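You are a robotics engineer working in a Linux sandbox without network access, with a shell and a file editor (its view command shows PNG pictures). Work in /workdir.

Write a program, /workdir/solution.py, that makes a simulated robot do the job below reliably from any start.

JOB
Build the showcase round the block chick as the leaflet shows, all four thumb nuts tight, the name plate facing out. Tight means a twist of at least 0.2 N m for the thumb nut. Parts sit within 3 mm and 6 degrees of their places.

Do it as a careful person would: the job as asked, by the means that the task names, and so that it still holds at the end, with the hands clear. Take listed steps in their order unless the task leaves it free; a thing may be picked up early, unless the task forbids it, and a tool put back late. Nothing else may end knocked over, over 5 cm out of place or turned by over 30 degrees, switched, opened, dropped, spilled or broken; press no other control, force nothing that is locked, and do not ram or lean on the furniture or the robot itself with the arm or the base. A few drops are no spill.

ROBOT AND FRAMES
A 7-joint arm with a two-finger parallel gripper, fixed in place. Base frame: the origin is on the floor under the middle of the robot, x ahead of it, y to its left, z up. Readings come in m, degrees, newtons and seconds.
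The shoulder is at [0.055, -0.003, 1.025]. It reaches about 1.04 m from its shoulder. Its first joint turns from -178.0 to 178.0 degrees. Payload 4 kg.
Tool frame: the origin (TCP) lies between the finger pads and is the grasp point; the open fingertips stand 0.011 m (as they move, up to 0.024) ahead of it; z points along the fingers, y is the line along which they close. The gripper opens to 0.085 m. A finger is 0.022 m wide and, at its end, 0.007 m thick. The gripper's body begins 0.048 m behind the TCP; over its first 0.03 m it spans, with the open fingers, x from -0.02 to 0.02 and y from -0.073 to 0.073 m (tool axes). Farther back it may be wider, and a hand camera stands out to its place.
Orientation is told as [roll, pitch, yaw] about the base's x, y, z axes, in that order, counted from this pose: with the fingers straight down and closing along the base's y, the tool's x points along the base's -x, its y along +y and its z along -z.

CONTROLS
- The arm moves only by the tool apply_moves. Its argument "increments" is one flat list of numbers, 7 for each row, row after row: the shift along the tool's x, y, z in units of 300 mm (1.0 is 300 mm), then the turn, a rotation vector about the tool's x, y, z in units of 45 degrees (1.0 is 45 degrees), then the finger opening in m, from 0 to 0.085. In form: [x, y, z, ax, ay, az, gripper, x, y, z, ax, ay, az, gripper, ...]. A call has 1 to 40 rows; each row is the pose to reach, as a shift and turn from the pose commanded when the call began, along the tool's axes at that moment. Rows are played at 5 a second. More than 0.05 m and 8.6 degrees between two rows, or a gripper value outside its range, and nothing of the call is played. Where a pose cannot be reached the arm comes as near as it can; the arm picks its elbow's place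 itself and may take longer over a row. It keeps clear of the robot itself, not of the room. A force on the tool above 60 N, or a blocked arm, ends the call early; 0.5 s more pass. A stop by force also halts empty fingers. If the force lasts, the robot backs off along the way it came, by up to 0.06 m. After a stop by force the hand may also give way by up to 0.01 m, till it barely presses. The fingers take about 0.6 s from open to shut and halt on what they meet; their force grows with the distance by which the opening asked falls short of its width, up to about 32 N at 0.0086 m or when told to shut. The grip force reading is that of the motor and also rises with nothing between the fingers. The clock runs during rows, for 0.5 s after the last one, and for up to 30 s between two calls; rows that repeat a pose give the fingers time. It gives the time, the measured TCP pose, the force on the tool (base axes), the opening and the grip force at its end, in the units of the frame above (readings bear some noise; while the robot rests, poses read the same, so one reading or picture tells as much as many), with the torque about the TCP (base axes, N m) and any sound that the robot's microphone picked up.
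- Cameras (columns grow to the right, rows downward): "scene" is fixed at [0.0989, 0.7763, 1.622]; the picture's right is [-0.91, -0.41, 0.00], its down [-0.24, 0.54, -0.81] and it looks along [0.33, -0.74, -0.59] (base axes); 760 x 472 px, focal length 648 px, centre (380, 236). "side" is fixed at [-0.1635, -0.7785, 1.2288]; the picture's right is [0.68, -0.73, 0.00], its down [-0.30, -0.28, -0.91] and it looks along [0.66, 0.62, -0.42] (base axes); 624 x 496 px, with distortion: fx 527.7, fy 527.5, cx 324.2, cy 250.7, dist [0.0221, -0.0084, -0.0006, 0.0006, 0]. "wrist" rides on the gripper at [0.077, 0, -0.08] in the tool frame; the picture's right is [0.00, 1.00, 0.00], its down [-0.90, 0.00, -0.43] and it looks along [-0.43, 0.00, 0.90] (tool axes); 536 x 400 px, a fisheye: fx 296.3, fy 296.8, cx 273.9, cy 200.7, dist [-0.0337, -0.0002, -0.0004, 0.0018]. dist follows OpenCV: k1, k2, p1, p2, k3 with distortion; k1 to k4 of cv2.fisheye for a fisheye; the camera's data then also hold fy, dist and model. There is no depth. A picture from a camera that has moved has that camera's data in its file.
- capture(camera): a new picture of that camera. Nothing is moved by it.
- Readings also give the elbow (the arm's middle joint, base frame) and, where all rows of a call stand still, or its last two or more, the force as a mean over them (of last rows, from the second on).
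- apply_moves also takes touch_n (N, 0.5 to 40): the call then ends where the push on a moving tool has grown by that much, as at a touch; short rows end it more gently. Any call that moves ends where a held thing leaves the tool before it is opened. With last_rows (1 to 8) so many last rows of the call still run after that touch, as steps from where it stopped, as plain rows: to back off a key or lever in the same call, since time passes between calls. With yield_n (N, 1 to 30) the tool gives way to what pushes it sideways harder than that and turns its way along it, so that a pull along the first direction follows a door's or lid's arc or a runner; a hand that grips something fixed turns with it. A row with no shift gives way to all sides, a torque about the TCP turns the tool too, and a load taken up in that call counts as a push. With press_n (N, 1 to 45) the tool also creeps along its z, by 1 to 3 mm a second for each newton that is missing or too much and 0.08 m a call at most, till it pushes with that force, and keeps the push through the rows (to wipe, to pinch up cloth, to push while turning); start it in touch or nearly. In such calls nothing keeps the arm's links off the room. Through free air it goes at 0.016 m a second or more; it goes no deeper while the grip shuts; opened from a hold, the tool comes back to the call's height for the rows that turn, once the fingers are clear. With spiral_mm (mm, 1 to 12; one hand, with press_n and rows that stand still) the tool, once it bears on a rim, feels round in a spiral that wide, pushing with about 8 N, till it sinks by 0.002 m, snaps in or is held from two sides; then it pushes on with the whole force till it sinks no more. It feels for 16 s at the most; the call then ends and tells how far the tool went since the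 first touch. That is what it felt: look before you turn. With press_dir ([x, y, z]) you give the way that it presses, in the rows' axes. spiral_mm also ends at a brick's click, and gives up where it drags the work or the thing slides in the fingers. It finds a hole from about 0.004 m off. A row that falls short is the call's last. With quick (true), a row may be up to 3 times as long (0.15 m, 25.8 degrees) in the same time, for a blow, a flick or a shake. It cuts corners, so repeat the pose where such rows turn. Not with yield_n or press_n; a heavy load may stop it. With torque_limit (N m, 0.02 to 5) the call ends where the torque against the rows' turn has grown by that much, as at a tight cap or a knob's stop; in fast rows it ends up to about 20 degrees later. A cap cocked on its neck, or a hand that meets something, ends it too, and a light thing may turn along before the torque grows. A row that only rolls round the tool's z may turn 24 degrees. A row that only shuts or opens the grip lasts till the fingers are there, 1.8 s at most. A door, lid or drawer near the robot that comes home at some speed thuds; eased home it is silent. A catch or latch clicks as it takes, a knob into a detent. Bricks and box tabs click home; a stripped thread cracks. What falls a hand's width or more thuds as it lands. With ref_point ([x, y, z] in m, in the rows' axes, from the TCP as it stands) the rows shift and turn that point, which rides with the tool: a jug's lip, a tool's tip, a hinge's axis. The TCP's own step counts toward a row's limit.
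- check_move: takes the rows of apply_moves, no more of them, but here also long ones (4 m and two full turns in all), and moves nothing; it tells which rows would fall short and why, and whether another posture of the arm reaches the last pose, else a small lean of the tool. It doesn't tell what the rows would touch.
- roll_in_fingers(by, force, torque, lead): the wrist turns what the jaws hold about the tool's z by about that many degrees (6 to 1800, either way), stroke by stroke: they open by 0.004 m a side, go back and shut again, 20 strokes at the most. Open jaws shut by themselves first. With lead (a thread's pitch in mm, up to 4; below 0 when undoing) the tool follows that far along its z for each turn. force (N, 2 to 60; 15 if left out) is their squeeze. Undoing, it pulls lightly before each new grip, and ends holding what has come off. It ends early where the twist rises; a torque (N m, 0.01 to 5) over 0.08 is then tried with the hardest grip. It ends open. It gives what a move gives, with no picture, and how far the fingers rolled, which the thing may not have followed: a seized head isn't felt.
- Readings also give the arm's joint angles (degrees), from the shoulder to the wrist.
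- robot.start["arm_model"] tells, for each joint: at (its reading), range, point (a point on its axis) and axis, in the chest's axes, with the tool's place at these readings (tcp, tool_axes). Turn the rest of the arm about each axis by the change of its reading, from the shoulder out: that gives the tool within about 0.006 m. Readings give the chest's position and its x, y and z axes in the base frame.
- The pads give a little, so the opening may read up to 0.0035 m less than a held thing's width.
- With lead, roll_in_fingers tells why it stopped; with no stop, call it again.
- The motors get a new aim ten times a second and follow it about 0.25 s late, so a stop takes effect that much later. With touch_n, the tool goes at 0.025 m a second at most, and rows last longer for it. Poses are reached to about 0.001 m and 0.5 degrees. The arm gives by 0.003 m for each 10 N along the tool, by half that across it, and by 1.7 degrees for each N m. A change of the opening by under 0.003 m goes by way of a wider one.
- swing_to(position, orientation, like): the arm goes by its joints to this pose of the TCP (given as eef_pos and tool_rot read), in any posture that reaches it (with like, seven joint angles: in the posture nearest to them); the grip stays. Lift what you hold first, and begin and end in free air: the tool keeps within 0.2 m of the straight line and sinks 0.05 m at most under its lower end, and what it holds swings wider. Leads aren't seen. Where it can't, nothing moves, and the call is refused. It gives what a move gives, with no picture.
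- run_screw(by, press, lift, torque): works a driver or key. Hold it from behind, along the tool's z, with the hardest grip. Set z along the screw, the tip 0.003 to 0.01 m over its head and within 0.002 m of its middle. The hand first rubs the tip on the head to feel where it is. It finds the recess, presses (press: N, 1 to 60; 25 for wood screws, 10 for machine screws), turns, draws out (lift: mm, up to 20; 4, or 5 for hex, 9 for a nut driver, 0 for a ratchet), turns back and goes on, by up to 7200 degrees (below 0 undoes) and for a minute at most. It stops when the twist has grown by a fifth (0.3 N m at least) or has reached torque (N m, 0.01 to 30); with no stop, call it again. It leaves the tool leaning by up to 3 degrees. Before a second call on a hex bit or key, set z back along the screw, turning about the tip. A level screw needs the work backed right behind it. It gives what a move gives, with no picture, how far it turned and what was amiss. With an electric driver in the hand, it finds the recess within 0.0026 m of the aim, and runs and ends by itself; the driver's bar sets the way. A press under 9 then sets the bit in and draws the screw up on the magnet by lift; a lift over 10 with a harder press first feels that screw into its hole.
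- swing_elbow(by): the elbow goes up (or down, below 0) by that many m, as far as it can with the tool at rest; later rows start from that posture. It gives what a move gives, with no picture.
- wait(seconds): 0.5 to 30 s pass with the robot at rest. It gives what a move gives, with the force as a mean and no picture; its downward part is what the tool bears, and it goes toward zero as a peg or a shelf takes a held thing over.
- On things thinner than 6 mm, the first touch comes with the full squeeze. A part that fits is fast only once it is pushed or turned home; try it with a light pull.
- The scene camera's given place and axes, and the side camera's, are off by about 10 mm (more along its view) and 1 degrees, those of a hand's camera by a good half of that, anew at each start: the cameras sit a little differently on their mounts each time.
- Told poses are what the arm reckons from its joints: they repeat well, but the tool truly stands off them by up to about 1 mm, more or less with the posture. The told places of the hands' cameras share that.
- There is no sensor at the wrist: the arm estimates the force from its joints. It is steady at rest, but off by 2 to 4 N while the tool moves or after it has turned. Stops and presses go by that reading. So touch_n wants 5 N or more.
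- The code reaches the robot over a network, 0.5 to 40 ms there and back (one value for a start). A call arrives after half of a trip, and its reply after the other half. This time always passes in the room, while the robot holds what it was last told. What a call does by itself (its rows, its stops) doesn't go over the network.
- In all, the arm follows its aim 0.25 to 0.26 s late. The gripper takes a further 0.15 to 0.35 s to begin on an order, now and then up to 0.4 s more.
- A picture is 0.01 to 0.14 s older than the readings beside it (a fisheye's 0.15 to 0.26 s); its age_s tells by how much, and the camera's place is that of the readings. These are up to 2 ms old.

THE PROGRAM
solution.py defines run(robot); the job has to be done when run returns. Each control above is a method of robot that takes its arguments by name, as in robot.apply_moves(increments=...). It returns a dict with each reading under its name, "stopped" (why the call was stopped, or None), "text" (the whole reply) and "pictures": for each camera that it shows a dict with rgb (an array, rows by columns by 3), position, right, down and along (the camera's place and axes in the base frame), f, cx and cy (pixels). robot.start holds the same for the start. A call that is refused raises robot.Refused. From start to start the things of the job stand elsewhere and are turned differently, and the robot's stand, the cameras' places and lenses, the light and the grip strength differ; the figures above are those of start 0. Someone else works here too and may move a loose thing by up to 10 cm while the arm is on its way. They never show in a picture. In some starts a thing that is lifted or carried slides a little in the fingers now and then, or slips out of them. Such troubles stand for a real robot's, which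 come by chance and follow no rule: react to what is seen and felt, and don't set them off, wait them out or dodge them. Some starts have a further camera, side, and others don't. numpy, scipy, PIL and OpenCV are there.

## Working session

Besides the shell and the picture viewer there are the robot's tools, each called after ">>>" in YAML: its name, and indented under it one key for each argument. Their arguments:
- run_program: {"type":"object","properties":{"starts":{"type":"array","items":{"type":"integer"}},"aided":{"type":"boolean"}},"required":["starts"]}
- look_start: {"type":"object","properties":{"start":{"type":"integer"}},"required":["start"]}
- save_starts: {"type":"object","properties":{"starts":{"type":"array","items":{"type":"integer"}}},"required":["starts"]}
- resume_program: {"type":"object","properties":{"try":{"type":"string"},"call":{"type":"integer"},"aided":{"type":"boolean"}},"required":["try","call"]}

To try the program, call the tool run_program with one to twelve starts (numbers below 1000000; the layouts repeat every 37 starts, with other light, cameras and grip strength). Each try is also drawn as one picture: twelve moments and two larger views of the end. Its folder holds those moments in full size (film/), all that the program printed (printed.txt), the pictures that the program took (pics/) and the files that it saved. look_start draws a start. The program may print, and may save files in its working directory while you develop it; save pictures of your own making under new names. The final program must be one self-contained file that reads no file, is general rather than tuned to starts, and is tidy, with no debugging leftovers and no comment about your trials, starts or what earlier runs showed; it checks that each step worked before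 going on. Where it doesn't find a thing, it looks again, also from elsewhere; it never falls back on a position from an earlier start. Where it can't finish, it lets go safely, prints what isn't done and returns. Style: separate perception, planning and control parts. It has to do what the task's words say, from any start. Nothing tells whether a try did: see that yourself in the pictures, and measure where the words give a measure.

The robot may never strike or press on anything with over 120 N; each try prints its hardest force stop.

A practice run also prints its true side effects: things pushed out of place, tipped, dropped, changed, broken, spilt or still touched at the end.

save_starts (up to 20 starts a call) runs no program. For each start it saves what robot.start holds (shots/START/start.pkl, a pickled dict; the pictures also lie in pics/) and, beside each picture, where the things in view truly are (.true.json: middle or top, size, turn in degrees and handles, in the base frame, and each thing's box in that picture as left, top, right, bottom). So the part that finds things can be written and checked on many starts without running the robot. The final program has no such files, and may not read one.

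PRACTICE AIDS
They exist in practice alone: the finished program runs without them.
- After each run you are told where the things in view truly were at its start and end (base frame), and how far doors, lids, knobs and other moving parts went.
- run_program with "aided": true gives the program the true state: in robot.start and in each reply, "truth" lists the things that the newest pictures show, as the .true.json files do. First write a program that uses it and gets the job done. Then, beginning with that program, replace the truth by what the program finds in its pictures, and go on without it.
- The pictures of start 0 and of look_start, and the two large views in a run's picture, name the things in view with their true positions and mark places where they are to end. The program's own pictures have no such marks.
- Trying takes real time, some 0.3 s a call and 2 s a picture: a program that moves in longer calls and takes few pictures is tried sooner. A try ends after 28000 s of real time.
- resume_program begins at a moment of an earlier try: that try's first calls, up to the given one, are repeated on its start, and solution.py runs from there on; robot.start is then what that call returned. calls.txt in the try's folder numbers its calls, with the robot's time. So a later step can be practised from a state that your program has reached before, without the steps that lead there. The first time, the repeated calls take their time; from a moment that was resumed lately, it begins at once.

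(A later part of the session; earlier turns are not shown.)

```bash
cd /workdir; for s in 212 15; do echo == $s; awk '/MOUNT lid/{f=1} /MOUNT nut/{f=0} f' runs/033_start$s/log.txt | grep -v "best q0.00" | cut -c1-150 | sed 's/  */ /g' | head -70; done; grep -n "def locate" -A48 src/35_scene.py
```

```text
== 212
 391.0 c240 MOUNT lid cpu 32 real 879
 391.0 c240 GRASP lid lean 10 at [-0. -2.5 39.3] open 51
 395.4 c242 v76 confirm lid True q0.97/129 d [-0.9 1. -0. ] ERR[-0.1 -0.3 1.4] dy0.1
 400.8 c245 held 33.6 g26.4
 404.9 c247 v77 hand lid q0.91/101 n1 tool d[ 0.6 0.3 -0.3] r[ 0. -0.1 -0.4] ERR[-0.1 -0.3 1.6] dy-0.4
 404.9 c247 v77 confirm base True q0.72/242 d [ 1.9 -0.6 0. ] ERR[1.9 0.2 1.4] dy0.3
 404.9 c247 v77 sight rod tip q1.00/16 [1.4 0.9 0. ] 
 404.9 c247 v77 sight rod tip best q0.94 NONE 
 406.7 c249 > apply 14 {'touch': 6} [564.1 282.2 923.6] [ 0. 10. -131.3] F [-0.4 -0.3 -0.7] Tz -0.01 o33.6 g27.0 J [-12 80 5 55 17] e1.3
 408.7 c250 > apply 10 {'touch': 6} [564.2 281.7 923.4] [ 0.1 10. -131.3] F [-0.5 0. -3.5] Tz -0.01 o33.6 g26.8 J [-12 80 5 55 17] e1.3
 410.0 c250 sink to -2.0: 16.1
 410.0 c250 lower False lid 
 412.5 c253 v78 hand lid q0.92/101 n1 tool d[ 0. 0.1 -0.2] r[ 0.1 -0. 0. ] ERR[-0.1 -0.1 1.8] dy-0.1
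 412.5 c253 v78 confirm base True q0.68/241 d [ 0.5 -0.1 0. ] ERR[2.4 0.1 1.4] dy0.4
 412.5 c253 v78 sight rod tip q1.00/16 [1.4 0.4 0. ] 
 412.5 c253 v78 sight rod tip q0.94/17 [-1.3 -0.9 0. ] 
 414.2 c255 > apply 14 {'touch': 6} [563.8 279.2 923.5] [ 0. 10. -129.9] F [0.5 0.3 0.1] Tz 0.2 o33.6 g27.1 J [-13 80 5 55 18] e1.36 row
 416.2 c256 > apply 10 {'touch': 6} [564.2 279.7 923.5] [ 0. 9.9 -130.5] F [-0.3 0.5 -3.8] Tz 0.15 o33.6 g27.0 J [-13 80 5 55 18] e1.36
 417.5 c256 sink to -2.0: 16.4
 417.5 c256 lower False lid 
 420.0 c259 v79 hand lid q0.92/102 n1 tool d[-0.1 -0.1 -0.2] r[0. 0.1 0.1] ERR[-0.2 -0.7 1.6] dy-0.1
 420.0 c259 v79 confirm base True q0.71/241 d [-0.2 -0.1 0. ] ERR[ 2.1 -0. 1.4] dy0.3
 420.0 c259 v79 sight rod tip q1.00/16 [ 1.3 0.5 -0. ] 
 420.0 c259 v79 sight rod tip best q0.94 NONE 
 421.8 c261 > apply 13 {'touch': 6} [564.6 280.2 923.3] [ 0. 10. -131.4] F [ 1.1 0.3 -1.6] Tz 0.1 o33.6 g27.2 J [-12 80 5 55 17] e1.36 
 423.7 c262 > apply 10 {'touch': 6} [565. 280.4 923.3] [ 0. 10.1 -131.4] F [ 0.1 0.8 -1.8] Tz -0.16 o33.6 g27.2 J [-12 80 5 55 17] e1.3
 425.0 c262 sink to -2.0: 16.3
 425.0 c262 lower False lid 
 427.5 c265 v80 hand lid q0.93/102 n1 tool d[-0.3 0.1 0.2] r[-0.1 -0.1 -0. ] ERR[ 0.3 -0.5 1.3] dy0.3
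 427.5 c265 v80 confirm base True q0.69/241 d [-0.1 -0.2 0. ] ERR[ 2. -0.2 1.4] dy0.3
 427.5 c265 v80 sight rod tip q1.00/16 [1.2 0.4 0. ] 
 427.5 c265 v80 sight rod tip q0.94/17 [-1.3 -0.8 0. ] 
 429.2 c267 > apply 13 {'touch': 6} [565.1 280.6 923.2] [ -0.1 9.8 -130.4] F [ 1.3 -1.2 -3.6] Tz -0.05 o33.6 g26.8 J [-13 80 5 55 18] e1.3
 431.3 c268 > apply 9 {'touch': 6} [564.4 280.1 923.6] [ -0.1 10.3 -130.3] F [-0.3 0.1 -2.2] Tz -0.1 o33.6 g26.9 J [-13 81 5 54 18] e1.36 
 432.7 c268 sink to -2.0: 16.4
 432.7 c268 lower False lid 
 435.1 c271 v81 hand lid q0.95/104 n9 tool d[-0.4 0.1 2. ] r[-0.4 -0.2 -0.2] ERR[-0.1 -0.7 1.4] dy-0.1 TILT1
 435.1 c271 v81 confirm base True q0.69/242 d [-0. 0.5 0. ] ERR[2. 0.3 1.4] dy0.3
 435.1 c271 v81 sight rod tip q1.00/16 [1.6 0.5 0. ] 
 435.1 c271 v81 sight rod tip best q0.94 NONE 
 436.9 c273 > apply 13 {'touch': 6} [563.9 282.1 925.8] [ -0.3 10.3 -131.3] F [ 0.4 -0.3 -2.4] Tz -0.08 o34.0 g27.2 J [-13 80 5 55 17] e1.3
 438.9 c274 > apply 10 {'touch': 6} [563.6 282.3 925.8] [ -0.3 10.3 -131.3] F [-0.6 0.2 -2.3] Tz -0.03 o34.0 g26.7 J [-13 80 5 55 17] e1.3
 440.1 c274 sink to -2.0: 16.5
 440.1 c274 lower False lid 
 442.6 c277 v82 hand lid q0.90/103 n1 tool d[0.1 0.3 0.2] r[ 0.1 -0.1 -0. ] ERR[0.6 0.1 1. ] dy0.3
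 442.6 c277 v82 confirm base True q0.74/240 d [ 0.2 -0.3 0. ] ERR[ 2.2 -0. 1.4] dy0.3
 442.6 c277 v82 sight rod tip q0.94/16 [1.5 0.6 0. ] 
 442.6 c277 v82 sight rod tip best q0.94 NONE 
 444.4 c279 > apply 13 {'touch': 6} [563.1 280.4 925.4] [ -0.3 10.3 -131.3] F [-0.4 0.2 -1.6] Tz -0.03 o34.0 g26.8 J [-13 81 5 54 17] e1.3
 446.4 c280 > apply 9 {'touch': 6} [563.3 280.6 925.5] [ -0.4 10.8 -131.6] F [-0.2 -0.4 -2.4] Tz -0.06 o33.6 g26.4 J [-13 81 5 54 17] e1.37
 447.6 c280 sink to -2.0: 16.0
 447.6 c280 lower False lid 
 450.1 c283 v83 hand lid q0.92/105 n9 tool d[-2.3 -0.2 2. ] r[-0.4 0.4 -1.6] ERR[ 0.3 -0.3 2.1] dy0.5
 450.1 c283 v83 confirm base True q0.68/245 d [ 0.3 -0. 0. ] ERR[ 2.5 -0. 1.4] dy0.2
 450.1 c283 v83 sight rod tip q1.00/16 [1.6 0.5 0. ] 
 450.1 c283 v83 sight rod tip best q1.00 NONE 
 451.9 c285 > apply 13 {'touch': 6} [567.5 282.7 928.4] [ -0.1 10.7 -129.5] F [-1.5 0.8 -3. ] Tz -0.01 o34.0 g26.6 J [-14 80 5 55 19] e1.3
 453.9 c286 > apply 10 {'touch': 6} [567.7 282.7 928.4] [ -0.1 10.7 -129.5] F [ 0.5 0. -1.9] Tz -0.06 o34.0 g27.2 J [-14 80 5 55 19] e1.3
 455.2 c286 sink to -2.0: 16.6
 455.2 c286 lower False lid 
 457.7 c289 v84 hand lid q0.93/105 n1 tool d[ 0.1 -0.1 0.1] r[ 0. -0. -0.] ERR[-0.2 -0.6 1.8] dy-0.1
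 457.7 c289 v84 confirm base True q0.66/241 d [-0.4 0.3 0. ] ERR[2.1 0.3 1.4] dy0.3
 457.7 c289 v84 sight rod tip q1.00/16 [1.8 0.4 0. ] 
 457.7 c289 v84 sight rod tip q0.94/17 [-0.9 -0.7 0. ] 
 459.4 c291 > apply 13 {'touch': 6} [563.2 280.9 928. ] [ -0.1 10.8 -128.8] F [-0.6 0.8 -1.1] Tz -0.04 o34.0 g26.7 J [-14 81 5 54 20] e1.3
 461.3 c292 > apply 10 {'touch': 6} [563.2 280.8 928. ] [ -0.1 10.8 -128.7] F [-0.3 0.6 -2.6] Tz 0.0 o34.0 g26.5 J [-14 81 5 54 20] e1.37 
 462.6 c292 sink to -2.0: 16.1
 462.6 c292 lower False lid 
 465.1 c295 v85 hand lid q0.96/105 n1 tool d[-0.4 -0.1 0.1] r[-0.1 0. -0.1] ERR[-0.4 -0.8 1.4] dy0.3 TILT1
 465.1 c295 v85 confirm base True q0.69/243 d [ 0.3 -0.3 0. ] ERR[ 2.4 -0.1 1.4] dy0.3
== 15
 391.1 c232 MOUNT lid cpu 35 real 872
 391.1 c232 GRASP lid lean 10 at [-0. -2.5 39.3] open 51
 395.4 c234 v75 confirm lid True q0.90/126 d [-0.6 0.1 0. ] ERR[ 1.3 -0.4 1.4] dy-0.0
 400.5 c237 held 33.7 g33.9
 404.8 c239 v76 hand lid q0.90/102 n1 tool d[-0.3 0.4 -0.1] r[ 0.2 -0.2 -0.1] ERR[0.1 0.1 1.5] dy-0.2
 404.8 c239 v76 confirm base True q0.74/241 d [ 0.8 -0.8 0. ] ERR[ 2.3 -0.5 1.4] dy0.7
 404.8 c239 v76 sight rod tip q1.00/16 [ 1.1 -0.3 0. ] 
 404.8 c239 v76 sight rod tip q1.00/17 [-0.2 1.9 0. ] 
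 406.5 c241 > apply 14 {'touch': 6} [562.3 284.2 923.5] [ -0.1 9.9 -132.7] F [-0.8 -0.6 -3.2] Tz -0.07 o33.7 g34.1 J [ 31 82 -27 58 39] e1.3
 408.6 c242 > apply 10 {'touch': 6} [561.7 284.1 922.8] [ 0. 9.6 -132.5] F [ 0.1 0.3 -2.3] Tz -0.07 o33.7 g33.7 J [ 31 81 -26 59 39] e1.3
 409.8 c242 sink to -2.0: 15.5
 409.8 c242 lower False lid 
 412.2 c245 v77 hand lid q0.94/102 n1 tool d[ 0. -0. -0.2] r[0.1 0. 0.1] ERR[ 1.3 -0.4 1.3] dy-0.0
 412.2 c245 v77 confirm base True q0.71/241 d [-0.1 0.5 0. ] ERR[ 2.2 -0. 1.4] dy0.7
 412.2 c245 v77 sight rod tip q1.00/16 [1.9 0.2 0. ] 
 412.2 c245 v77 sight rod tip best q0.94 NONE 
 413.9 c247 > apply 13 {'touch': 6} [564.4 283.7 923.6] [ -0.2 9.6 -132.5] F [-1.1 -0.1 -1.2] Tz 0.02 o33.7 g33.9 J [ 29 81 -26 59 38] e1.36
 416.0 c248 > apply 10 {'touch': 6} [564.4 284.7 923.6] [ -0.2 9.6 -132. ] F [-0.4 -1. -2.4] Tz -0.02 o33.7 g33.7 J [ 29 80 -25 59 38] e1.3
 417.2 c248 sink to -2.0: 16.5
 417.2 c248 lower False lid 
 419.6 c251 v78 hand lid q0.91/102 n1 tool d[0.3 0. 0.2] r[ 0.1 -0. -0. ] ERR[ 0.6 -0.1 1.4] dy-0.4
 419.6 c251 v78 confirm base True q0.75/240 d [-0.6 0.3 0. ] ERR[1.7 0.2 1.4] dy-0.2
 419.6 c251 v78 sight rod tip q1.00/16 [1.7 0.1 0. ] 
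 419.6 c251 v78 sight rod tip best q0.94 NONE 
 421.4 c253 > apply 13 {'touch': 6} [564.1 283.3 923.6] [ -0.3 9.4 -132.1] F [-0.9 -0.6 -2. ] Tz -0.08 o33.7 g33.8 J [ 28 80 -24 59 38] e1.3
 423.4 c254 > apply 10 {'touch': 6} [563.6 283.1 923.5] [ -0.3 9.4 -132.1] F [ 0.5 -0.1 -3.2] Tz -0.07 o33.7 g34.1 J [ 27 80 -24 59 38] e1.3
 424.6 c254 sink to -2.0: 16.2
 424.6 c254 lower False lid 
 427.1 c257 v79 hand lid q0.93/102 n1 tool d[-0.1 0.3 -0.2] r[ 0.1 -0.2 -0. ] ERR[ 0.7 -0.1 1.1] dy0.3
 427.1 c257 v79 confirm base True q0.71/241 d [ 0.8 -0.1 0. ] ERR[2.5 0.1 1.4] dy-0.2
 427.1 c257 v79 sight rod tip q0.94/16 [ 1.6 -0. 0. ] 
 427.1 c257 v79 sight rod tip best q1.00 NONE 
 428.8 c259 > apply 14 {'touch': 6} [564.5 284.7 923.5] [ -0.3 9.5 -132.1] F [-0.1 -2. 0. ] Tz -0.07 o33.7 g34.0 J [ 26 80 -23 59 37] e1.3
 430.7 c260 > apply 10 {'touch': 6} [564.9 284.9 923.5] [ -0.3 9.5 -132.1] F [ 0.8 0.3 -2.8] Tz -0.15 o33.7 g33.4 J [ 26 80 -23 59 37] e1.3
 432.0 c260 sink to -2.0: 16.4
 432.0 c260 lower False lid 
 434.4 c263 v80 hand lid q0.93/102 n1 tool d[ 0.1 0.1 -0.1] r[-0. -0. -0.] ERR[ 0.4 -0.4 1.8] dy-0.1
 434.4 c263 v80 confirm base True q0.71/240 d [ 0.2 -0.5 0. ] ERR[ 2.6 -0.4 1.4] dy-0.3
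 434.4 c263 v80 sight rod tip best q1.00 NONE 
 434.4 c263 v80 sight rod tip best q1.00 NONE 
 436.1 c265 > apply 13 {'touch': 6} [561.4 284. 923. ] [ -0.3 9.3 -132.1] F [-0.6 -0.6 -0.4] Tz -0.05 o33.7 g33.2 J [ 25 81 -22 58 36] e1.3
 438.0 c266 > apply 9 {'touch': 6} [561.4 284.2 922.6] [ -0.2 9.2 -132.2] F [-0.5 -0.3 -2.7] Tz -0.15 o33.7 g33.6 J [ 25 81 -22 58 36] e1.36
 439.2 c266 sink to -2.0: 15.6
 439.2 c266 lower False lid 
 441.6 c269 v81 hand lid q0.91/102 n1 tool d[-0.2 0.2 -0. ] r[ 0.2 -0.2 -0. ] ERR[ 0.7 -0.6 1.5] dy0.3 TILT1
 441.6 c269 v81 confirm base True q0.70/240 d [0.4 0.4 0. ] ERR[3.1 0. 1.4] dy-0.2
 441.6 c269 v81 sight rod tip q1.00/16 [ 2. -0.1 0. ] 
 441.6 c269 v81 sight rod tip q0.94/16 [-1.8 0.2 0. ] 
 443.4 c271 > apply 14 {'touch': 6} [562.4 282.4 923.5] [ -0.6 9.3 -131.3] F [-0.6 -0.1 -3.1] Tz -0.05 o33.7 g33.7 J [ 23 80 -21 58 36] e1.3
 445.5 c272 > apply 10 {'touch': 6} [563.6 283.1 923.3] [ -0.5 9.4 -131.2] F [-0.5 1. -2. ] Tz -0.04 o33.7 g33.4 J [ 23 80 -21 58 36] e1.3
 446.7 c272 sink to -2.0: 16.3
 446.7 c272 lower False lid 
 449.1 c275 v82 hand lid q0.93/102 n1 tool d[ 0.1 -0.1 0.1] r[-0.1 0. 0.1] ERR[ 0.5 -0.1 1.9] dy-0.2
 449.1 c275 v82 confirm base True q0.69/240 d [-0.6 0.1 0. ] ERR[2.5 0.1 1.4] dy-0.3
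 449.1 c275 v82 sight rod tip best q1.00 NONE 
 449.1 c275 v82 sight rod tip best q1.00 NONE 
 450.9 c277 > apply 13 {'touch': 6} [564.2 284.6 923.2] [ -0.6 9.2 -132.2] F [ 0.2 -0.9 -2.6] Tz -0.08 o33.7 g33.4 J [ 22 80 -20 58 34] e1.3
 452.9 c278 > apply 10 {'touch': 6} [563.8 283.6 923.1] [ -0.5 9.5 -132.4] F [ 0.9 0.5 -1.8] Tz 0.04 o33.7 g33.7 J [ 22 80 -20 58 34] e1.36
 454.2 c278 sink to -2.0: 16.1
 454.2 c278 lower False lid 
 456.6 c281 v83 hand lid q0.92/102 n1 tool d[-0.1 -0. 0.1] r[-0. -0. -0.1] ERR[ 0.9 -0.5 1.1] dy-0.4
 456.6 c281 v83 confirm base True q0.74/241 d [-0.2 0. 0. ] ERR[2.3 0.1 1.4] dy-0.3
 456.6 c281 v83 sight rod tip best q1.00 NONE 
 456.6 c281 v83 sight rod tip best q1.00 NONE 
 458.4 c283 > apply 13 {'touch': 6} [560.7 283.8 907.4] [ -0.5 9.4 -132.3] F [-1.8 0.5 -2.5] Tz -0.13 o33.7 g33.3 J [ 20 82 -20 55 34] e1.3
 461.8 c283 sink to -2.0: 0.2
 461.8 c284 v84 hand lid q0.97/102 n1 tool d[0.4 0.1 0. ] r[ 0. -0.1 0. ] ERR[1.2 0.4 1.7] dy-0.4
 461.8 c284 lower True lid probe in tool [-1.3 -1.3 -0.2]
 464.3 c287 v85 confirm base True q1.00/12 d [-1.5 -0.2 -0. ] ERR[0.8 0. 1.4] dy-0.6
 464.3 c287 v85 sight lid q0.97/127 [ 0.3 0.2 -0. ] ERR[0.9 0.6 1.4] dy-0.4
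276:    def locate(self, seat, view):
277-        """The seat's pose as the picture shows it: by the things that guide the part in, else by the whole build.
278-
279-        Rod tips are too small to be trusted unless the build is seen as well.
280-        """
281-        if self.confirm(self.base, view):
282-            place = self.by_guides(seat, view)
283-            return self.base.pose @ seat.local if place is None else place
284-        return None if any(shape is ROD_TIP for shape, _ in seat.guides) else self.by_guides(seat, view)
285-
286-    def by_guides(self, seat, view):
287-        sights = [(self.base.pose @ local, self.sight(shape, local, view, seat.leeway)) for shape, local in seat.guides]
288-        pairs = np.array([(expected[:3, 3], seen[:3, 3]) for expected, seen in sights if seen is not None])
289-        if not len(pairs):
290-            return None
291-        middles = pairs.mean(0)
292-        before, after = (pairs - middles).transpose(1, 0, 2)
293-        turn = np.degrees(np.sum(np.cross(before, after)[:, 2]) / (np.sum(before ** 2) + 1e-9))
294-        return upright(middles[1], turn) @ shifted(self.base.pose @ seat.local, -middles[0])
295-
296-
297-def read_plate(plate, view):
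298-    """Whether the name plate's supposed front has the title at the top; if not, its pose is corrected."""
299-    on_its_head = pivoted(plate.pose, about("y", 180), PLATE.height / 2 * UP)
300-    upper, lower = (lettering(place, view) for place in (plate.pose, on_its_head))
301-    if max(upper, lower) < LEGIBLE:
302-        plate.pose = plate.pose @ about("z", 180)
303-    elif lower > upper:
304-        plate.shape, plate.pose = PLATE_UPSIDE_DOWN, plate.pose @ about("z", -90)
305-    else:
306-        return True
307-    return False
308-
309-
310-def see_in_hand(part, view, tool, others=()):
311-    """The pose of a held part, which may have slid or turned between the pads; None if it can't be made out."""
312-    def tried(drop, turn, errors, reaches=(9, 6, 4, 2.5, 2, 2)):
313-        pads = backed(tool, -0.01)
314-        trial = part.at(raised(pads @ about("y", turn) @ inverse(pads) @ part.pose, -drop))
315-        fit([trial], [view], others, errors, reaches, tool[:3, :3])
316-        return trial
317-
318-    def merit(trial):
319-        moved = distance(trial.pose, part.pose) / MM + np.linalg.norm(turn_between(trial.pose, part.pose))
320-        risen = max(0, trial.position[2] - part.position[2]) / MM
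321-        return trial.merit(0.8 * firm.edges_seen) - 0.002 * moved - 0.02 * risen
322-
323-    firm = best = tried(0, 0, FIRM, (5, 3, 2, 2))
324-    drops = np.arange(0, min(33, part.shape.height / MM), 4)
```

```bash
cd /workdir; cat tmp/l1.py; grep -n "def sight" -A32 src/35_scene.py; grep -n -i "guides" src/20_models.py
```

```text
exec(open('tmp/lib.py').read())
ims=[]
for a in sys.argv[1:]:
    d,n=a.split(':'); v=run_views(d,f'v{int(n):03d}*')[0]; sc=scene_of(v)
    lid=[p for p in sc.parts if p.held][0]
    lid.pose=v.state['tool']@v.state['in_hand']
    tips=[Part(ROD_TIP,sc.base.pose@pose(np.array(at)*MM)) for _,at in ROD_TIPS]
    im=draw(v,[*sc.base.members,lid,*tips],sc.things,2)
    ims.append(im); print(a,sc.base.pose[:3,3]*1000,yaw_of(sc.base.pose))
mosaic(ims,2)
266:    def sight(self, shape, local, view, leeway=3.5 * MM):
267-        """The pose at which the picture shows a shape that is to be at this place on the base; None if it doesn't."""
268-        place = self.base.pose @ local
269-        others = [thing for thing in self.things if thing.shape is not shape or distance(thing.pose, place) > 10 * MM]
270-        trials = [Part(shape, place @ pose((x * MM, y * MM, 0))) for x, y in ((0, 0), (2, 0), (0, 2), (-2, 0), (0, -2))]
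271-        for trial in trials:
272-            fit([trial], [view], others, ON_BASE, (4, 3, 2, 2))
273-        best = max(trials, key=lambda trial: trial.quality - 0.04 * distance(trial.pose, place) / MM)
274-        return best.pose if best.recognised and distance(best.pose, place) < leeway else None
275-
276-    def locate(self, seat, view):
277-        """The seat's pose as the picture shows it: by the things that guide the part in, else by the whole build.
278-
279-        Rod tips are too small to be trusted unless the build is seen as well.
280-        """
281-        if self.confirm(self.base, view):
282-            place = self.by_guides(seat, view)
283-            return self.base.pose @ seat.local if place is None else place
284-        return None if any(shape is ROD_TIP for shape, _ in seat.guides) else self.by_guides(seat, view)
285-
286-    def by_guides(self, seat, view):
287-        sights = [(self.base.pose @ local, self.sight(shape, local, view, seat.leeway)) for shape, local in seat.guides]
288-        pairs = np.array([(expected[:3, 3], seen[:3, 3]) for expected, seen in sights if seen is not None])
289-        if not len(pairs):
290-            return None
291-        middles = pairs.mean(0)
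292-        before, after = (pairs - middles).transpose(1, 0, 2)
293-        turn = np.degrees(np.sum(np.cross(before, after)[:, 2]) / (np.sum(before ** 2) + 1e-9))
294-        return upright(middles[1], turn) @ shifted(self.base.pose @ seat.local, -middles[0])
295-
296-
297-def read_plate(plate, view):
298-    """Whether the name plate's supposed front has the title at the top; if not, its pose is corrected."""
```

```bash
cd /workdir; export OMP_NUM_THREADS=1; python tmp/l1.py runs/033_start212:78 runs/033_start15:81 2>&1 | tail -5; awk '/MOUNT lid/{f=1} /MOUNT nut/{f=0} f' runs/033_start212/log.txt | grep -v "best q0.00" | cut -c1-150 | sed 's/  */ /g' | tail -14;  awk '/MOUNT lid/{f=1} /MOUNT nut/{f=0} f' runs/033_start210/log.txt | grep -E "rod tip q|apply 1[34]|lower|confirm base|sight lid" | cut -c1-120 | sed 's/  */ /g' | tail -40; grep -n "ROD_TIP\|LID" src/20_models.py
```

```text
  File "/workdir/tmp/l1.py", line 4, in <module>
    d,n=a.split(':'); v=run_views(d,f'v{int(n):03d}*')[0]; sc=scene_of(v)
                        ~~~~~~~~~^^^^^^^^^^^^^^^^^^^^^
  File "<string>", line 74, in run_views
IndexError: list index out of range
 495.1 c319 v89 sight rod tip best q1.00 NONE 
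 496.8 c321 > apply 14 {'touch': 6} [563.9 284.2 928.1] [ 0. 10.5 -129.6] F [-0.6 0. -3.4] Tz -0.27 o34.0 g26.9 J [-14 80 6 55 18] e1.3
 499.1 c322 > apply 10 {'touch': 6} [563.8 283.4 928.1] [ 0. 10.5 -129.6] F [ 0.4 0.1 -2.1] Tz 0.07 o34.0 g26.8 J [-14 80 6 55 18] e1.36
 500.4 c322 sink to -2.0: 16.4
 500.4 c322 lower False lid 
 502.8 c325 v90 hand lid q0.95/104 n1 tool d[-0.3 0.1 -0. ] r[ 0.1 -0.1 -0.1] ERR[-0.3 -0.5 1.8] dy-0.4
 502.8 c325 v90 confirm base True q0.76/241 d [-1.5 0. -0. ] ERR[1.2 0. 1.4] dy0.3
 502.8 c325 v90 sight rod tip q0.94/16 [1.4 0.7 0. ] 
 502.8 c325 v90 sight rod tip best q1.00 NONE 
 507.8 c327 sink to -2.0: 0.2
 507.8 c328 v91 hand lid q0.96/104 n1 tool d[-0. -0.1 0.1] r[-0.1 0. -0.1] ERR[ 0.4 -0.4 1.5] dy0.3
 507.8 c328 lower True lid probe in tool [-2.5 -0.1 -0.5]
 510.5 c331 v92 confirm base True q1.00/12 d [-0.8 0.3 -0. ] ERR[0.3 0.4 1.4] dy-0.2
 510.5 c331 v92 sight lid q0.91/127 [ 0.6 -1.1 0. ] ERR[ 0.6 -0.3 1.4] dy0.2
 382.0 c232 v71 confirm base True q0.61/240 d [ 2. -0.4 0. ] ERR[ 1.7 -0. 0.6] dy0.4
 382.0 c232 v71 sight rod tip q1.00/17 [0.2 1.5 0. ] 
 383.8 c234 > apply 13 {'touch': 6} [553.5 343.3 923.1] [ -0.4 10.4 -133.5] F [ 0.2 -0.2 -1.7] Tz -0.16 o33.6 g41.
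 387.0 c235 lower False lid 
 389.4 c238 v72 confirm base True q0.60/240 d [-0.4 0.9 0. ] ERR[1.3 0.8 0.6] dy0.9
 389.4 c238 v72 sight rod tip q1.00/17 [0.1 1.5 0. ] 
 391.1 c240 > apply 13 {'touch': 6} [551.8 344.1 923. ] [ -0.4 10.1 -133. ] F [-0.8 -0.6 -3.1] Tz 0.03 o33.6 g42.2
 394.0 c241 lower False lid 
 396.4 c244 v73 confirm base True q0.73/238 d [-0.2 -1.6 0. ] ERR[ 1. -0.7 0.6] dy0.4
 396.4 c244 v73 sight rod tip q1.00/16 [1.5 0.2 0. ] 
 396.4 c244 v73 sight rod tip q1.00/17 [0.3 1.4 0. ] 
 398.1 c246 > apply 13 {'touch': 6} [553.4 341.5 923. ] [ -0.3 10. -133.3] F [-1.5 -1.8 -1.5] Tz -0.14 o33.6 g41.
 401.3 c247 lower False lid 
 403.8 c250 v74 confirm base True q0.60/240 d [0. 0.7 0. ] ERR[1.1 0. 0.6] dy0.5
 403.8 c250 v74 sight rod tip q1.00/17 [0.2 1.3 0. ] 
 405.4 c252 > apply 14 {'touch': 6} [552.7 345. 923. ] [ -0.3 10.3 -133.7] F [-0.2 0.4 -1.4] Tz -0.03 o33.6 g41.
 408.7 c253 lower False lid 
 411.1 c256 v75 confirm base True q0.61/240 d [0.1 0.3 0. ] ERR[1.2 0.3 0.6] dy0.4
 411.1 c256 v75 sight rod tip q1.00/17 [0.4 1.3 0. ] 
 412.8 c258 > apply 14 {'touch': 6} [551.8 345. 922.9] [ -0.4 10.1 -133.7] F [ 0. -0.6 -1.6] Tz 0.12 o33.6 g42.0
 415.9 c259 lower False lid 
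 418.3 c262 v76 confirm base True q0.61/240 d [-0. -0.3 0. ] ERR[1.1 0. 0.6] dy0.5
 418.3 c262 v76 sight rod tip q1.00/17 [0.2 1.6 0. ] 
 420.0 c264 > apply 14 {'touch': 6} [551. 342.8 922.5] [ -0.4 9.9 -133.6] F [ 0.5 -0.9 -1.7] Tz 0.01 o33.6 g42.1
 423.0 c265 lower False lid 
 425.4 c268 v77 confirm base True q0.65/240 d [0. 0.2 0. ] ERR[1.1 0.2 0.6] dy0.4
 425.4 c268 v77 sight rod tip q1.00/17 [0.3 1.6 0. ] 
 427.1 c270 > apply 13 {'touch': 6} [554.3 343.9 922.9] [ -0.3 10.2 -133.5] F [-0.6 0.5 -3.2] Tz 0.03 o33.6 g41.9
 430.2 c271 lower False lid 
 432.6 c274 v78 confirm base True q0.67/239 d [-0.1 -0.1 0. ] ERR[1. 0.1 0.6] dy0.5
 432.6 c274 v78 sight rod tip q1.00/16 [ 1.9 -0.3 0. ] 
 432.6 c274 v78 sight rod tip q0.88/17 [-0.1 1.4 0. ] 
 434.3 c276 > apply 13 {'touch': 6} [551.2 343.5 923. ] [ -0.4 10.2 -133.6] F [-1.5 -0.4 -3.1] Tz 0.02 o33.6 g41.9
 438.9 c278 lower True lid probe in tool [-1.3 -1.3 -0.2]
 441.4 c281 v80 confirm base True q0.83/12 d [-0.8 -1.4 0. ] ERR[ 0.2 -1.3 0.6] dy0.6
 441.4 c281 v80 sight lid q0.79/128 [-0.1 1.6 0. ] ERR[-0. -1.5 0.6] dy0.4
179:SLOT_SOLID = slab(40.5, 7.7, 18, 26, SLOT_Y)
181:    "slot", [SLOT_SOLID],
182:    [edge(rectangle(SLOT_SOLID, 7), 26, BRIGHT, crease=True),
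187:    [box(-88, 88, -108, 88, 0, 18), slab(79, 56.6, 18, 21), slab(56.6, 79, 18, 21), SLOT_SOLID, disc(4, 21, 41)]
217:ROD_TIP = Shape("rod tip", [disc(2.5, -10, 0)], [edge(circle(2.5, count=32), 0, BRIGHT)], repeat=0)
248:LID = Shape(
```

View /workdir/tmp/m.png

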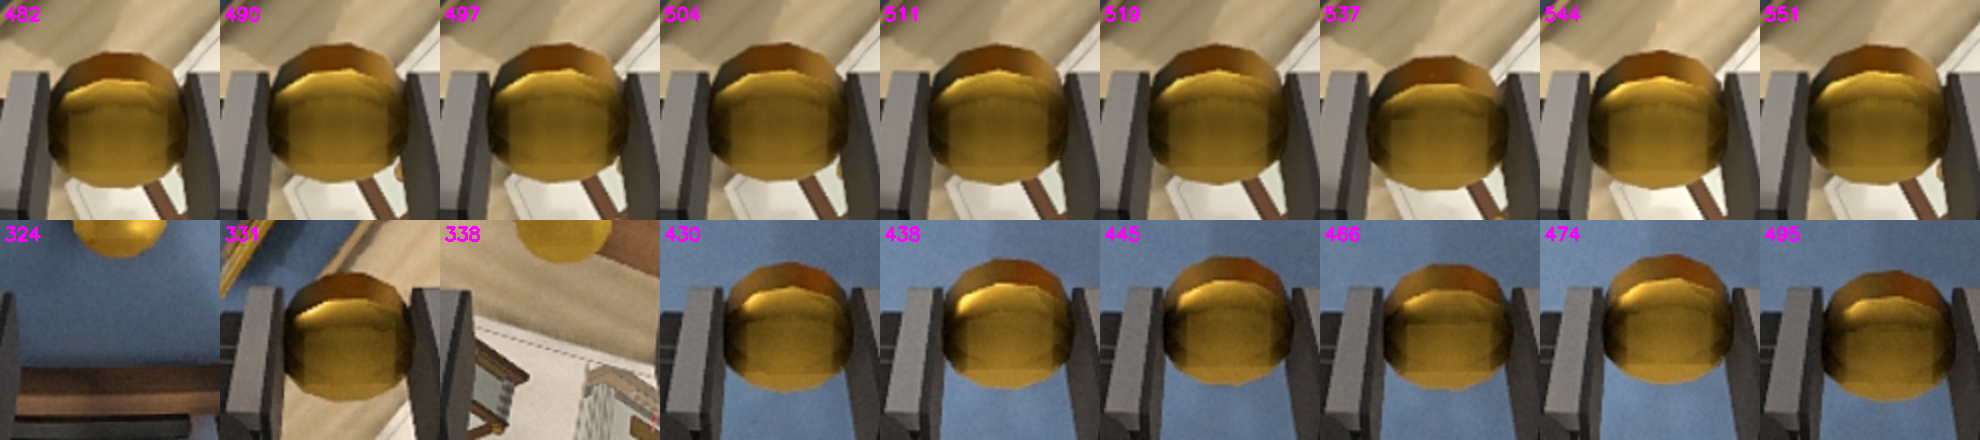

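```bash
cd /workdir; export OMP_NUM_THREADS=1; grep -n "def run_views" -A8 tmp/lib.py; ls runs/033_start212 | head -5;  python tmp/l1.py 033_start212:78 033_start15:81 2>&1 | tail -5; sed -n 212,262p src/20_models.py; grep -n "LEAFLET" -B14 -A14 src/20_models.py | tail -50
```

```text
70:def run_views(d,pat='v*'):
71-    cam=Camera(); V=[]
72-    for f in sorted(glob.glob(f'/workdir/runs/{d}/{pat}.pkl')):
73-        r=pickle.load(open(f,'rb')); st=r['state']; v=View(r['pictures']['wrist'],cam,r['arm']['opening']); v.state=st; v.truth=r['truth']; v.name=f.split('/')[-1][:-4]; V.append(v)
74-    last=pickle.load(open(sorted(glob.glob(f'/workdir/runs/{d}/v*.pkl'))[-1],'rb'))['state']; cam.mount=last['mount']; cam.gains=last['gains']
75-    for v in V: v.develop()
76-    return V
77-def scene_of(v):
78-    st=v.state; sc=Scene(st['tray']); sc.camera=v.camera; sc.calibrated=True
calls.txt
film
film.png
log.txt
pics
033_start212:78 [564.55 282.71 750.43] -41.743796635075405
033_start15:81 [564.37 285.02 750.42] -42.272020944270004
    [("gold", 20, 0.5, within(16, 16)), ("gold", 50, 0.5, within(11, 11)), ("gold", 20, -0.3, annulus(36, 44)),
     ("red", 38, 0.3, within(4, 4, -16))], agreement=0.5, one_colour=True,
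    marks=("red", [(0, -16.5, 43.5), (0, -20.5, 38.5), (4.5, -17, 38.5), (-4.5, -17, 38.5),
                   (12.5, -8, 2), (-12.5, -8, 2), (0, -8, -0.5)]))

ROD_TIP = Shape("rod tip", [disc(2.5, -10, 0)], [edge(circle(2.5, count=32), 0, BRIGHT)], repeat=0)

POST_PROFILE = fourfold([(3.7, -10.2), (10.2, -10.2), (10.2, -3.7), (5.8, -3.7), (5.8, 3.7)], 2)
POST_TOP = [edge(POST_PROFILE, 100, BRIGHT, crease=True),
            edge(rectangle(slab(3.2, 3.2, 0, 0), 2.5), 100, BRIGHT, crease=True, hole=True)]
POST_RAILS = [np.vstack(rows) for rows in zip(sides((-9, -6, 6, 9), (-11, 11), (0, 1)),
                                              sides((-11, 11), (-9, -6, 6, 9), (1, 0)))]
POST = Shape(
    "post", [slab(11, 11, 0, 100)], POST_TOP,
    [("white", 100, 1, lambda u, v: within(11, 11)(u, v) & (np.minimum(abs(u), abs(v)) > 3)),
     ("white", 100, -1, border(14, 14, 6)), ("blue", 0, 0.4, border(14, 14, 6))], repeat=90,
    held_edges=[*POST_TOP, uprights(slab(11, 11, 0, 60), 6, ANY),
                edge(fourfold([(4, -11), (11, -11), (11, -4)], 1.4), 0, ANY, face=-1)],
    fallen_edges=[uprights(slab(11, 11, 0, 100), 9, ANY, crease=True),
                  *(edge(POST_RAILS, height, ANY, face, crease=True) for height, face in ((0, -1), (100, 1)))],
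    patches=("white", 45))

PANE_SIDES = sides(np.linspace(-57, 57, 16), (-2.2, 2.2), (0, 1))
PANE_ENDS = sides((-61.5, 61.5), np.linspace(-0.6, 0.6, 10), (1, 0))
PANE = Shape(
    "pane", [slab(61.5, 2, 0, 95)], [edge(PANE_SIDES, 95, MINT, crease=True), prism(PANE_ENDS, 0, 95, MINT)],
    [("mint", 95, 1, within(60, 2.1)), ("mint", 95, -1, border(63, 5, 5)), ("blue", 0, 0.4, border(63, 10, 15))],
    repeat=180, agreement=0.5, clear=True,
    held_edges=[prism(PANE_SIDES, 0, 95, ANY), edge(PANE_ENDS, 95, ANY, crease=True), edge(PANE_ENDS, 0, MINT, face=-1),
                uprights(slab(61.5, 2.2, 0, 80), 10, MINT)],
    fallen_edges=[*(prism(PANE_SIDES, z, z + 1, GREEN) for z in (-0.5, 94.5)),
                  *(uprights(box(x, x + 1, -2.2, 2.2, 0, 95), 8, GREEN) for x in (-62, 61))],
    patches=("green", 11))
PANE_RIM = Shape(
    "rim", [slab(64, 4.5, z - 3, z + 3) for z in (0, 95)] + [box(x - 3, x + 3, -4.5, 4.5, 0, 95) for x in (-61, 61)])

LID = Shape(
    "lid", [slab(82, 82, 0, 8.5), disc(13.5, 8.5, 24), disc(16, 24, 32)],
    [prism(rectangle(slab(82, 82, 0, 0), 8), 0, 8.5, WARM),
     edge(rectangle(slab(54, 54, 0, 0), 8), 8.5, WARM, crease=True, hole=True), edge(circle(16), 32, GOLD)],
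    [("brown", 8, 1, border(57, 57, 23)), ("brown", 8, -0.5, border(38, 38, 13)),
     ("brown", 8, -0.5, border(85, 85, 10))], repeat=90)

NUT_PATTERN = [("gold", 4, 1, annulus(0, 11)), ("gold", 4, -1, annulus(19, 24))]
NUT = Shape(
    "nut", [disc(13.2, 4, 11.5), disc(7.5, 0, 4), disc(9.5, 11.5, 14)],
    [edge(circle(13.8, count=56), 11.5, GOLD), edge(circle(12, count=24), 0, GOLD, face=-1)],
    NUT_PATTERN, repeat=0, agreement=0.45,
    held_edges=[edge(circle(14.4, count=56), 11.5, GOLD), edge(circle(13.3, count=56), 4.5, ANY, face=-1)])
NUT_UPSIDE_DOWN = Shape(
    "nut", [disc(13.2, 0, 10), disc(6.5, 10, 14)],
```

View /workdir/tmp/m.png

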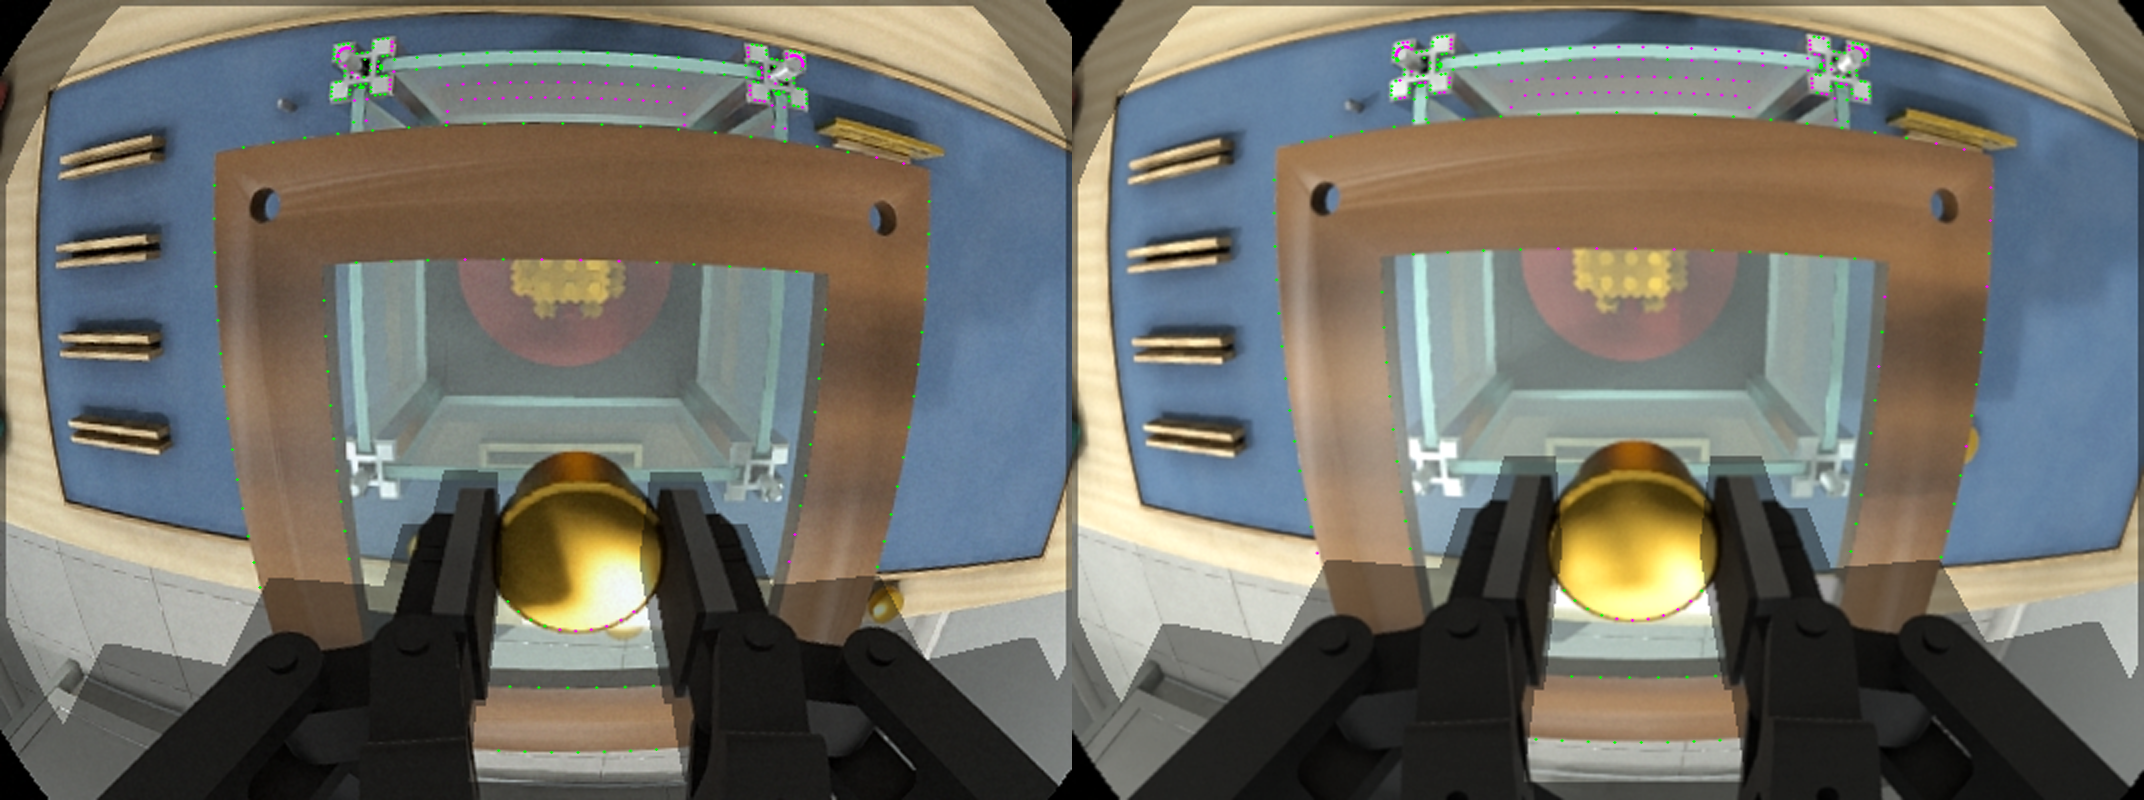

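```bash
cd /workdir; export OMP_NUM_THREADS=1; grep -n "def terr" -A22 tmp/lib.py; grep -n "def scene_of" -A16 tmp/lib.py; grep -n "ROD_TIPS\|leeway\|class Seat" src/*.py; ls -d runs/0{29,30,31,33}_start*/ | wc -l; grep -n "class View" -A30 src/30_perception.py | grep -n "self\.\w* *=" | head; grep -n "def confirm" -A22 src/35_scene.py
```

```text
83:def terr(part,T):
84-    T=T['things'] if isinstance(T,dict) else T
85-    C=[t for t in T if any(k in t['name'] and s is part.shape for k,s in NAMES.items())]
86-    if not C: return np.full(3,np.nan),0
87-    c=carry(part.pose,[0,{BASE:-0.01,CHICK:0.004}.get(part.shape,0),part.shape.height/2]); t=min(C,key=lambda t:np.linalg.norm(t['centre']-c))
88-    return (c-t['centre'])*1000,t['tilt']
77:def scene_of(v):
78-    st=v.state; sc=Scene(st['tray']); sc.camera=v.camera; sc.calibrated=True
79-    for n,p,pl,h in sorted(st['parts'],key=lambda r:r[2]):
80-        if pl: sc.base.riders.append((NAMES[n],inverse(sc.base.pose)@p)) if sc.all(BASE) else 0
81-        else: sc.parts.append(Part(NAMES[n],p,held=h))
82-    sc.holders=[Part(HOLDERS[NAMES[n]],p) for n,p in st['holders']]; return sc
83-def terr(part,T):
84-    T=T['things'] if isinstance(T,dict) else T
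85-    C=[t for t in T if any(k in t['name'] and s is part.shape for k,s in NAMES.items())]
86-    if not C: return np.full(3,np.nan),0
87-    c=carry(part.pose,[0,{BASE:-0.01,CHICK:0.004}.get(part.shape,0),part.shape.height/2]); t=min(C,key=lambda t:np.linalg.norm(t['centre']-c))
88-    return (c-t['centre'])*1000,t['tilt']
src/35_scene.py:266:    def sight(self, shape, local, view, leeway=3.5 * MM):
src/35_scene.py:274:        return best.pose if best.recognised and distance(best.pose, place) < leeway else None
src/35_scene.py:287:        sights = [(self.base.pose @ local, self.sight(shape, local, view, seat.leeway)) for shape, local in seat.guides]
src/40_planning.py:131:class Seat:
src/40_planning.py:134:    guides: the things that lead it in. leeway: how far from their places on the base they may be seen.
src/40_planning.py:137:    def __init__(self, place, depth, guides=(), yaw=0, leeway=3.5):
src/40_planning.py:138:        self.local, self.depth, self.leeway = upright(np.array(place) * MM, yaw), depth * MM, leeway * MM
src/40_planning.py:142:ROD_TIPS = [(ROD_TIP, (x, y, ROD_TOP)) for x, y in ROD_PLACES]
src/40_planning.py:148:    (POST, [Seat(POSTS[k][1], 116, [ROD_TIPS[k]]) for k in range(4)]),
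src/40_planning.py:151:    (LID, [Seat((0, 0, 118), 16, ROD_TIPS, leeway=2)]),
src/40_planning.py:152:    (NUT, [Seat((*ROD_PLACES[k], 132), 1.7, [ROD_TIPS[k]]) for k in range(4)]),
48
5:80-        self.camera, self.rgb = camera, picture["rgb"]
7:82-        self.told = pose(picture["position"], left @ right)
8:83-        self.focal = np.array([picture["f"], picture.get("fy", picture["f"])])
9:84-        self.centre = np.array([picture["cx"], picture["cy"]])
10:85-        self.distortion = np.array(picture["dist"])
11:86-        self.opening = opening
20:95-        self.image = np.dstack([rgb, 400 * (rgb[..., 1] - rgb[..., 2]) / (rgb.sum(2) + 60)])
21:96-        self.colours, self.clipped = {}, ramp(np.float32(self.rgb), 235, 250)
22:97-        self.free = self.clear_of_fingers()
257:    def confirm(self, part, view):
258-        """Follows the part in a new picture; False if it isn't about where it was."""
259-        trial = part.at(part.pose)
260-        fit([trial], [view], self.without(part), FLAT, (8, 5, 3, 2, 2))
261-        if trial.recognised and distance(trial.pose, part.pose) < 8 * MM:
262-            part.pose = trial.pose
263-            return True
264-        return False
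265-
266-    def sight(self, shape, local, view, leeway=3.5 * MM):
267-        """The pose at which the picture shows a shape that is to be at this place on the base; None if it doesn't."""
268-        place = self.base.pose @ local
269-        others = [thing for thing in self.things if thing.shape is not shape or distance(thing.pose, place) > 10 * MM]
270-        trials = [Part(shape, place @ pose((x * MM, y * MM, 0))) for x, y in ((0, 0), (2, 0), (0, 2), (-2, 0), (0, -2))]
271-        for trial in trials:
272-            fit([trial], [view], others, ON_BASE, (4, 3, 2, 2))
273-        best = max(trials, key=lambda trial: trial.quality - 0.04 * distance(trial.pose, place) / MM)
274-        return best.pose if best.recognised and distance(best.pose, place) < leeway else None
275-
276-    def locate(self, seat, view):
277-        """The seat's pose as the picture shows it: by the things that guide the part in, else by the whole build.
278-
279-        Rod tips are too small to be trusted unless the build is seen as well.
```

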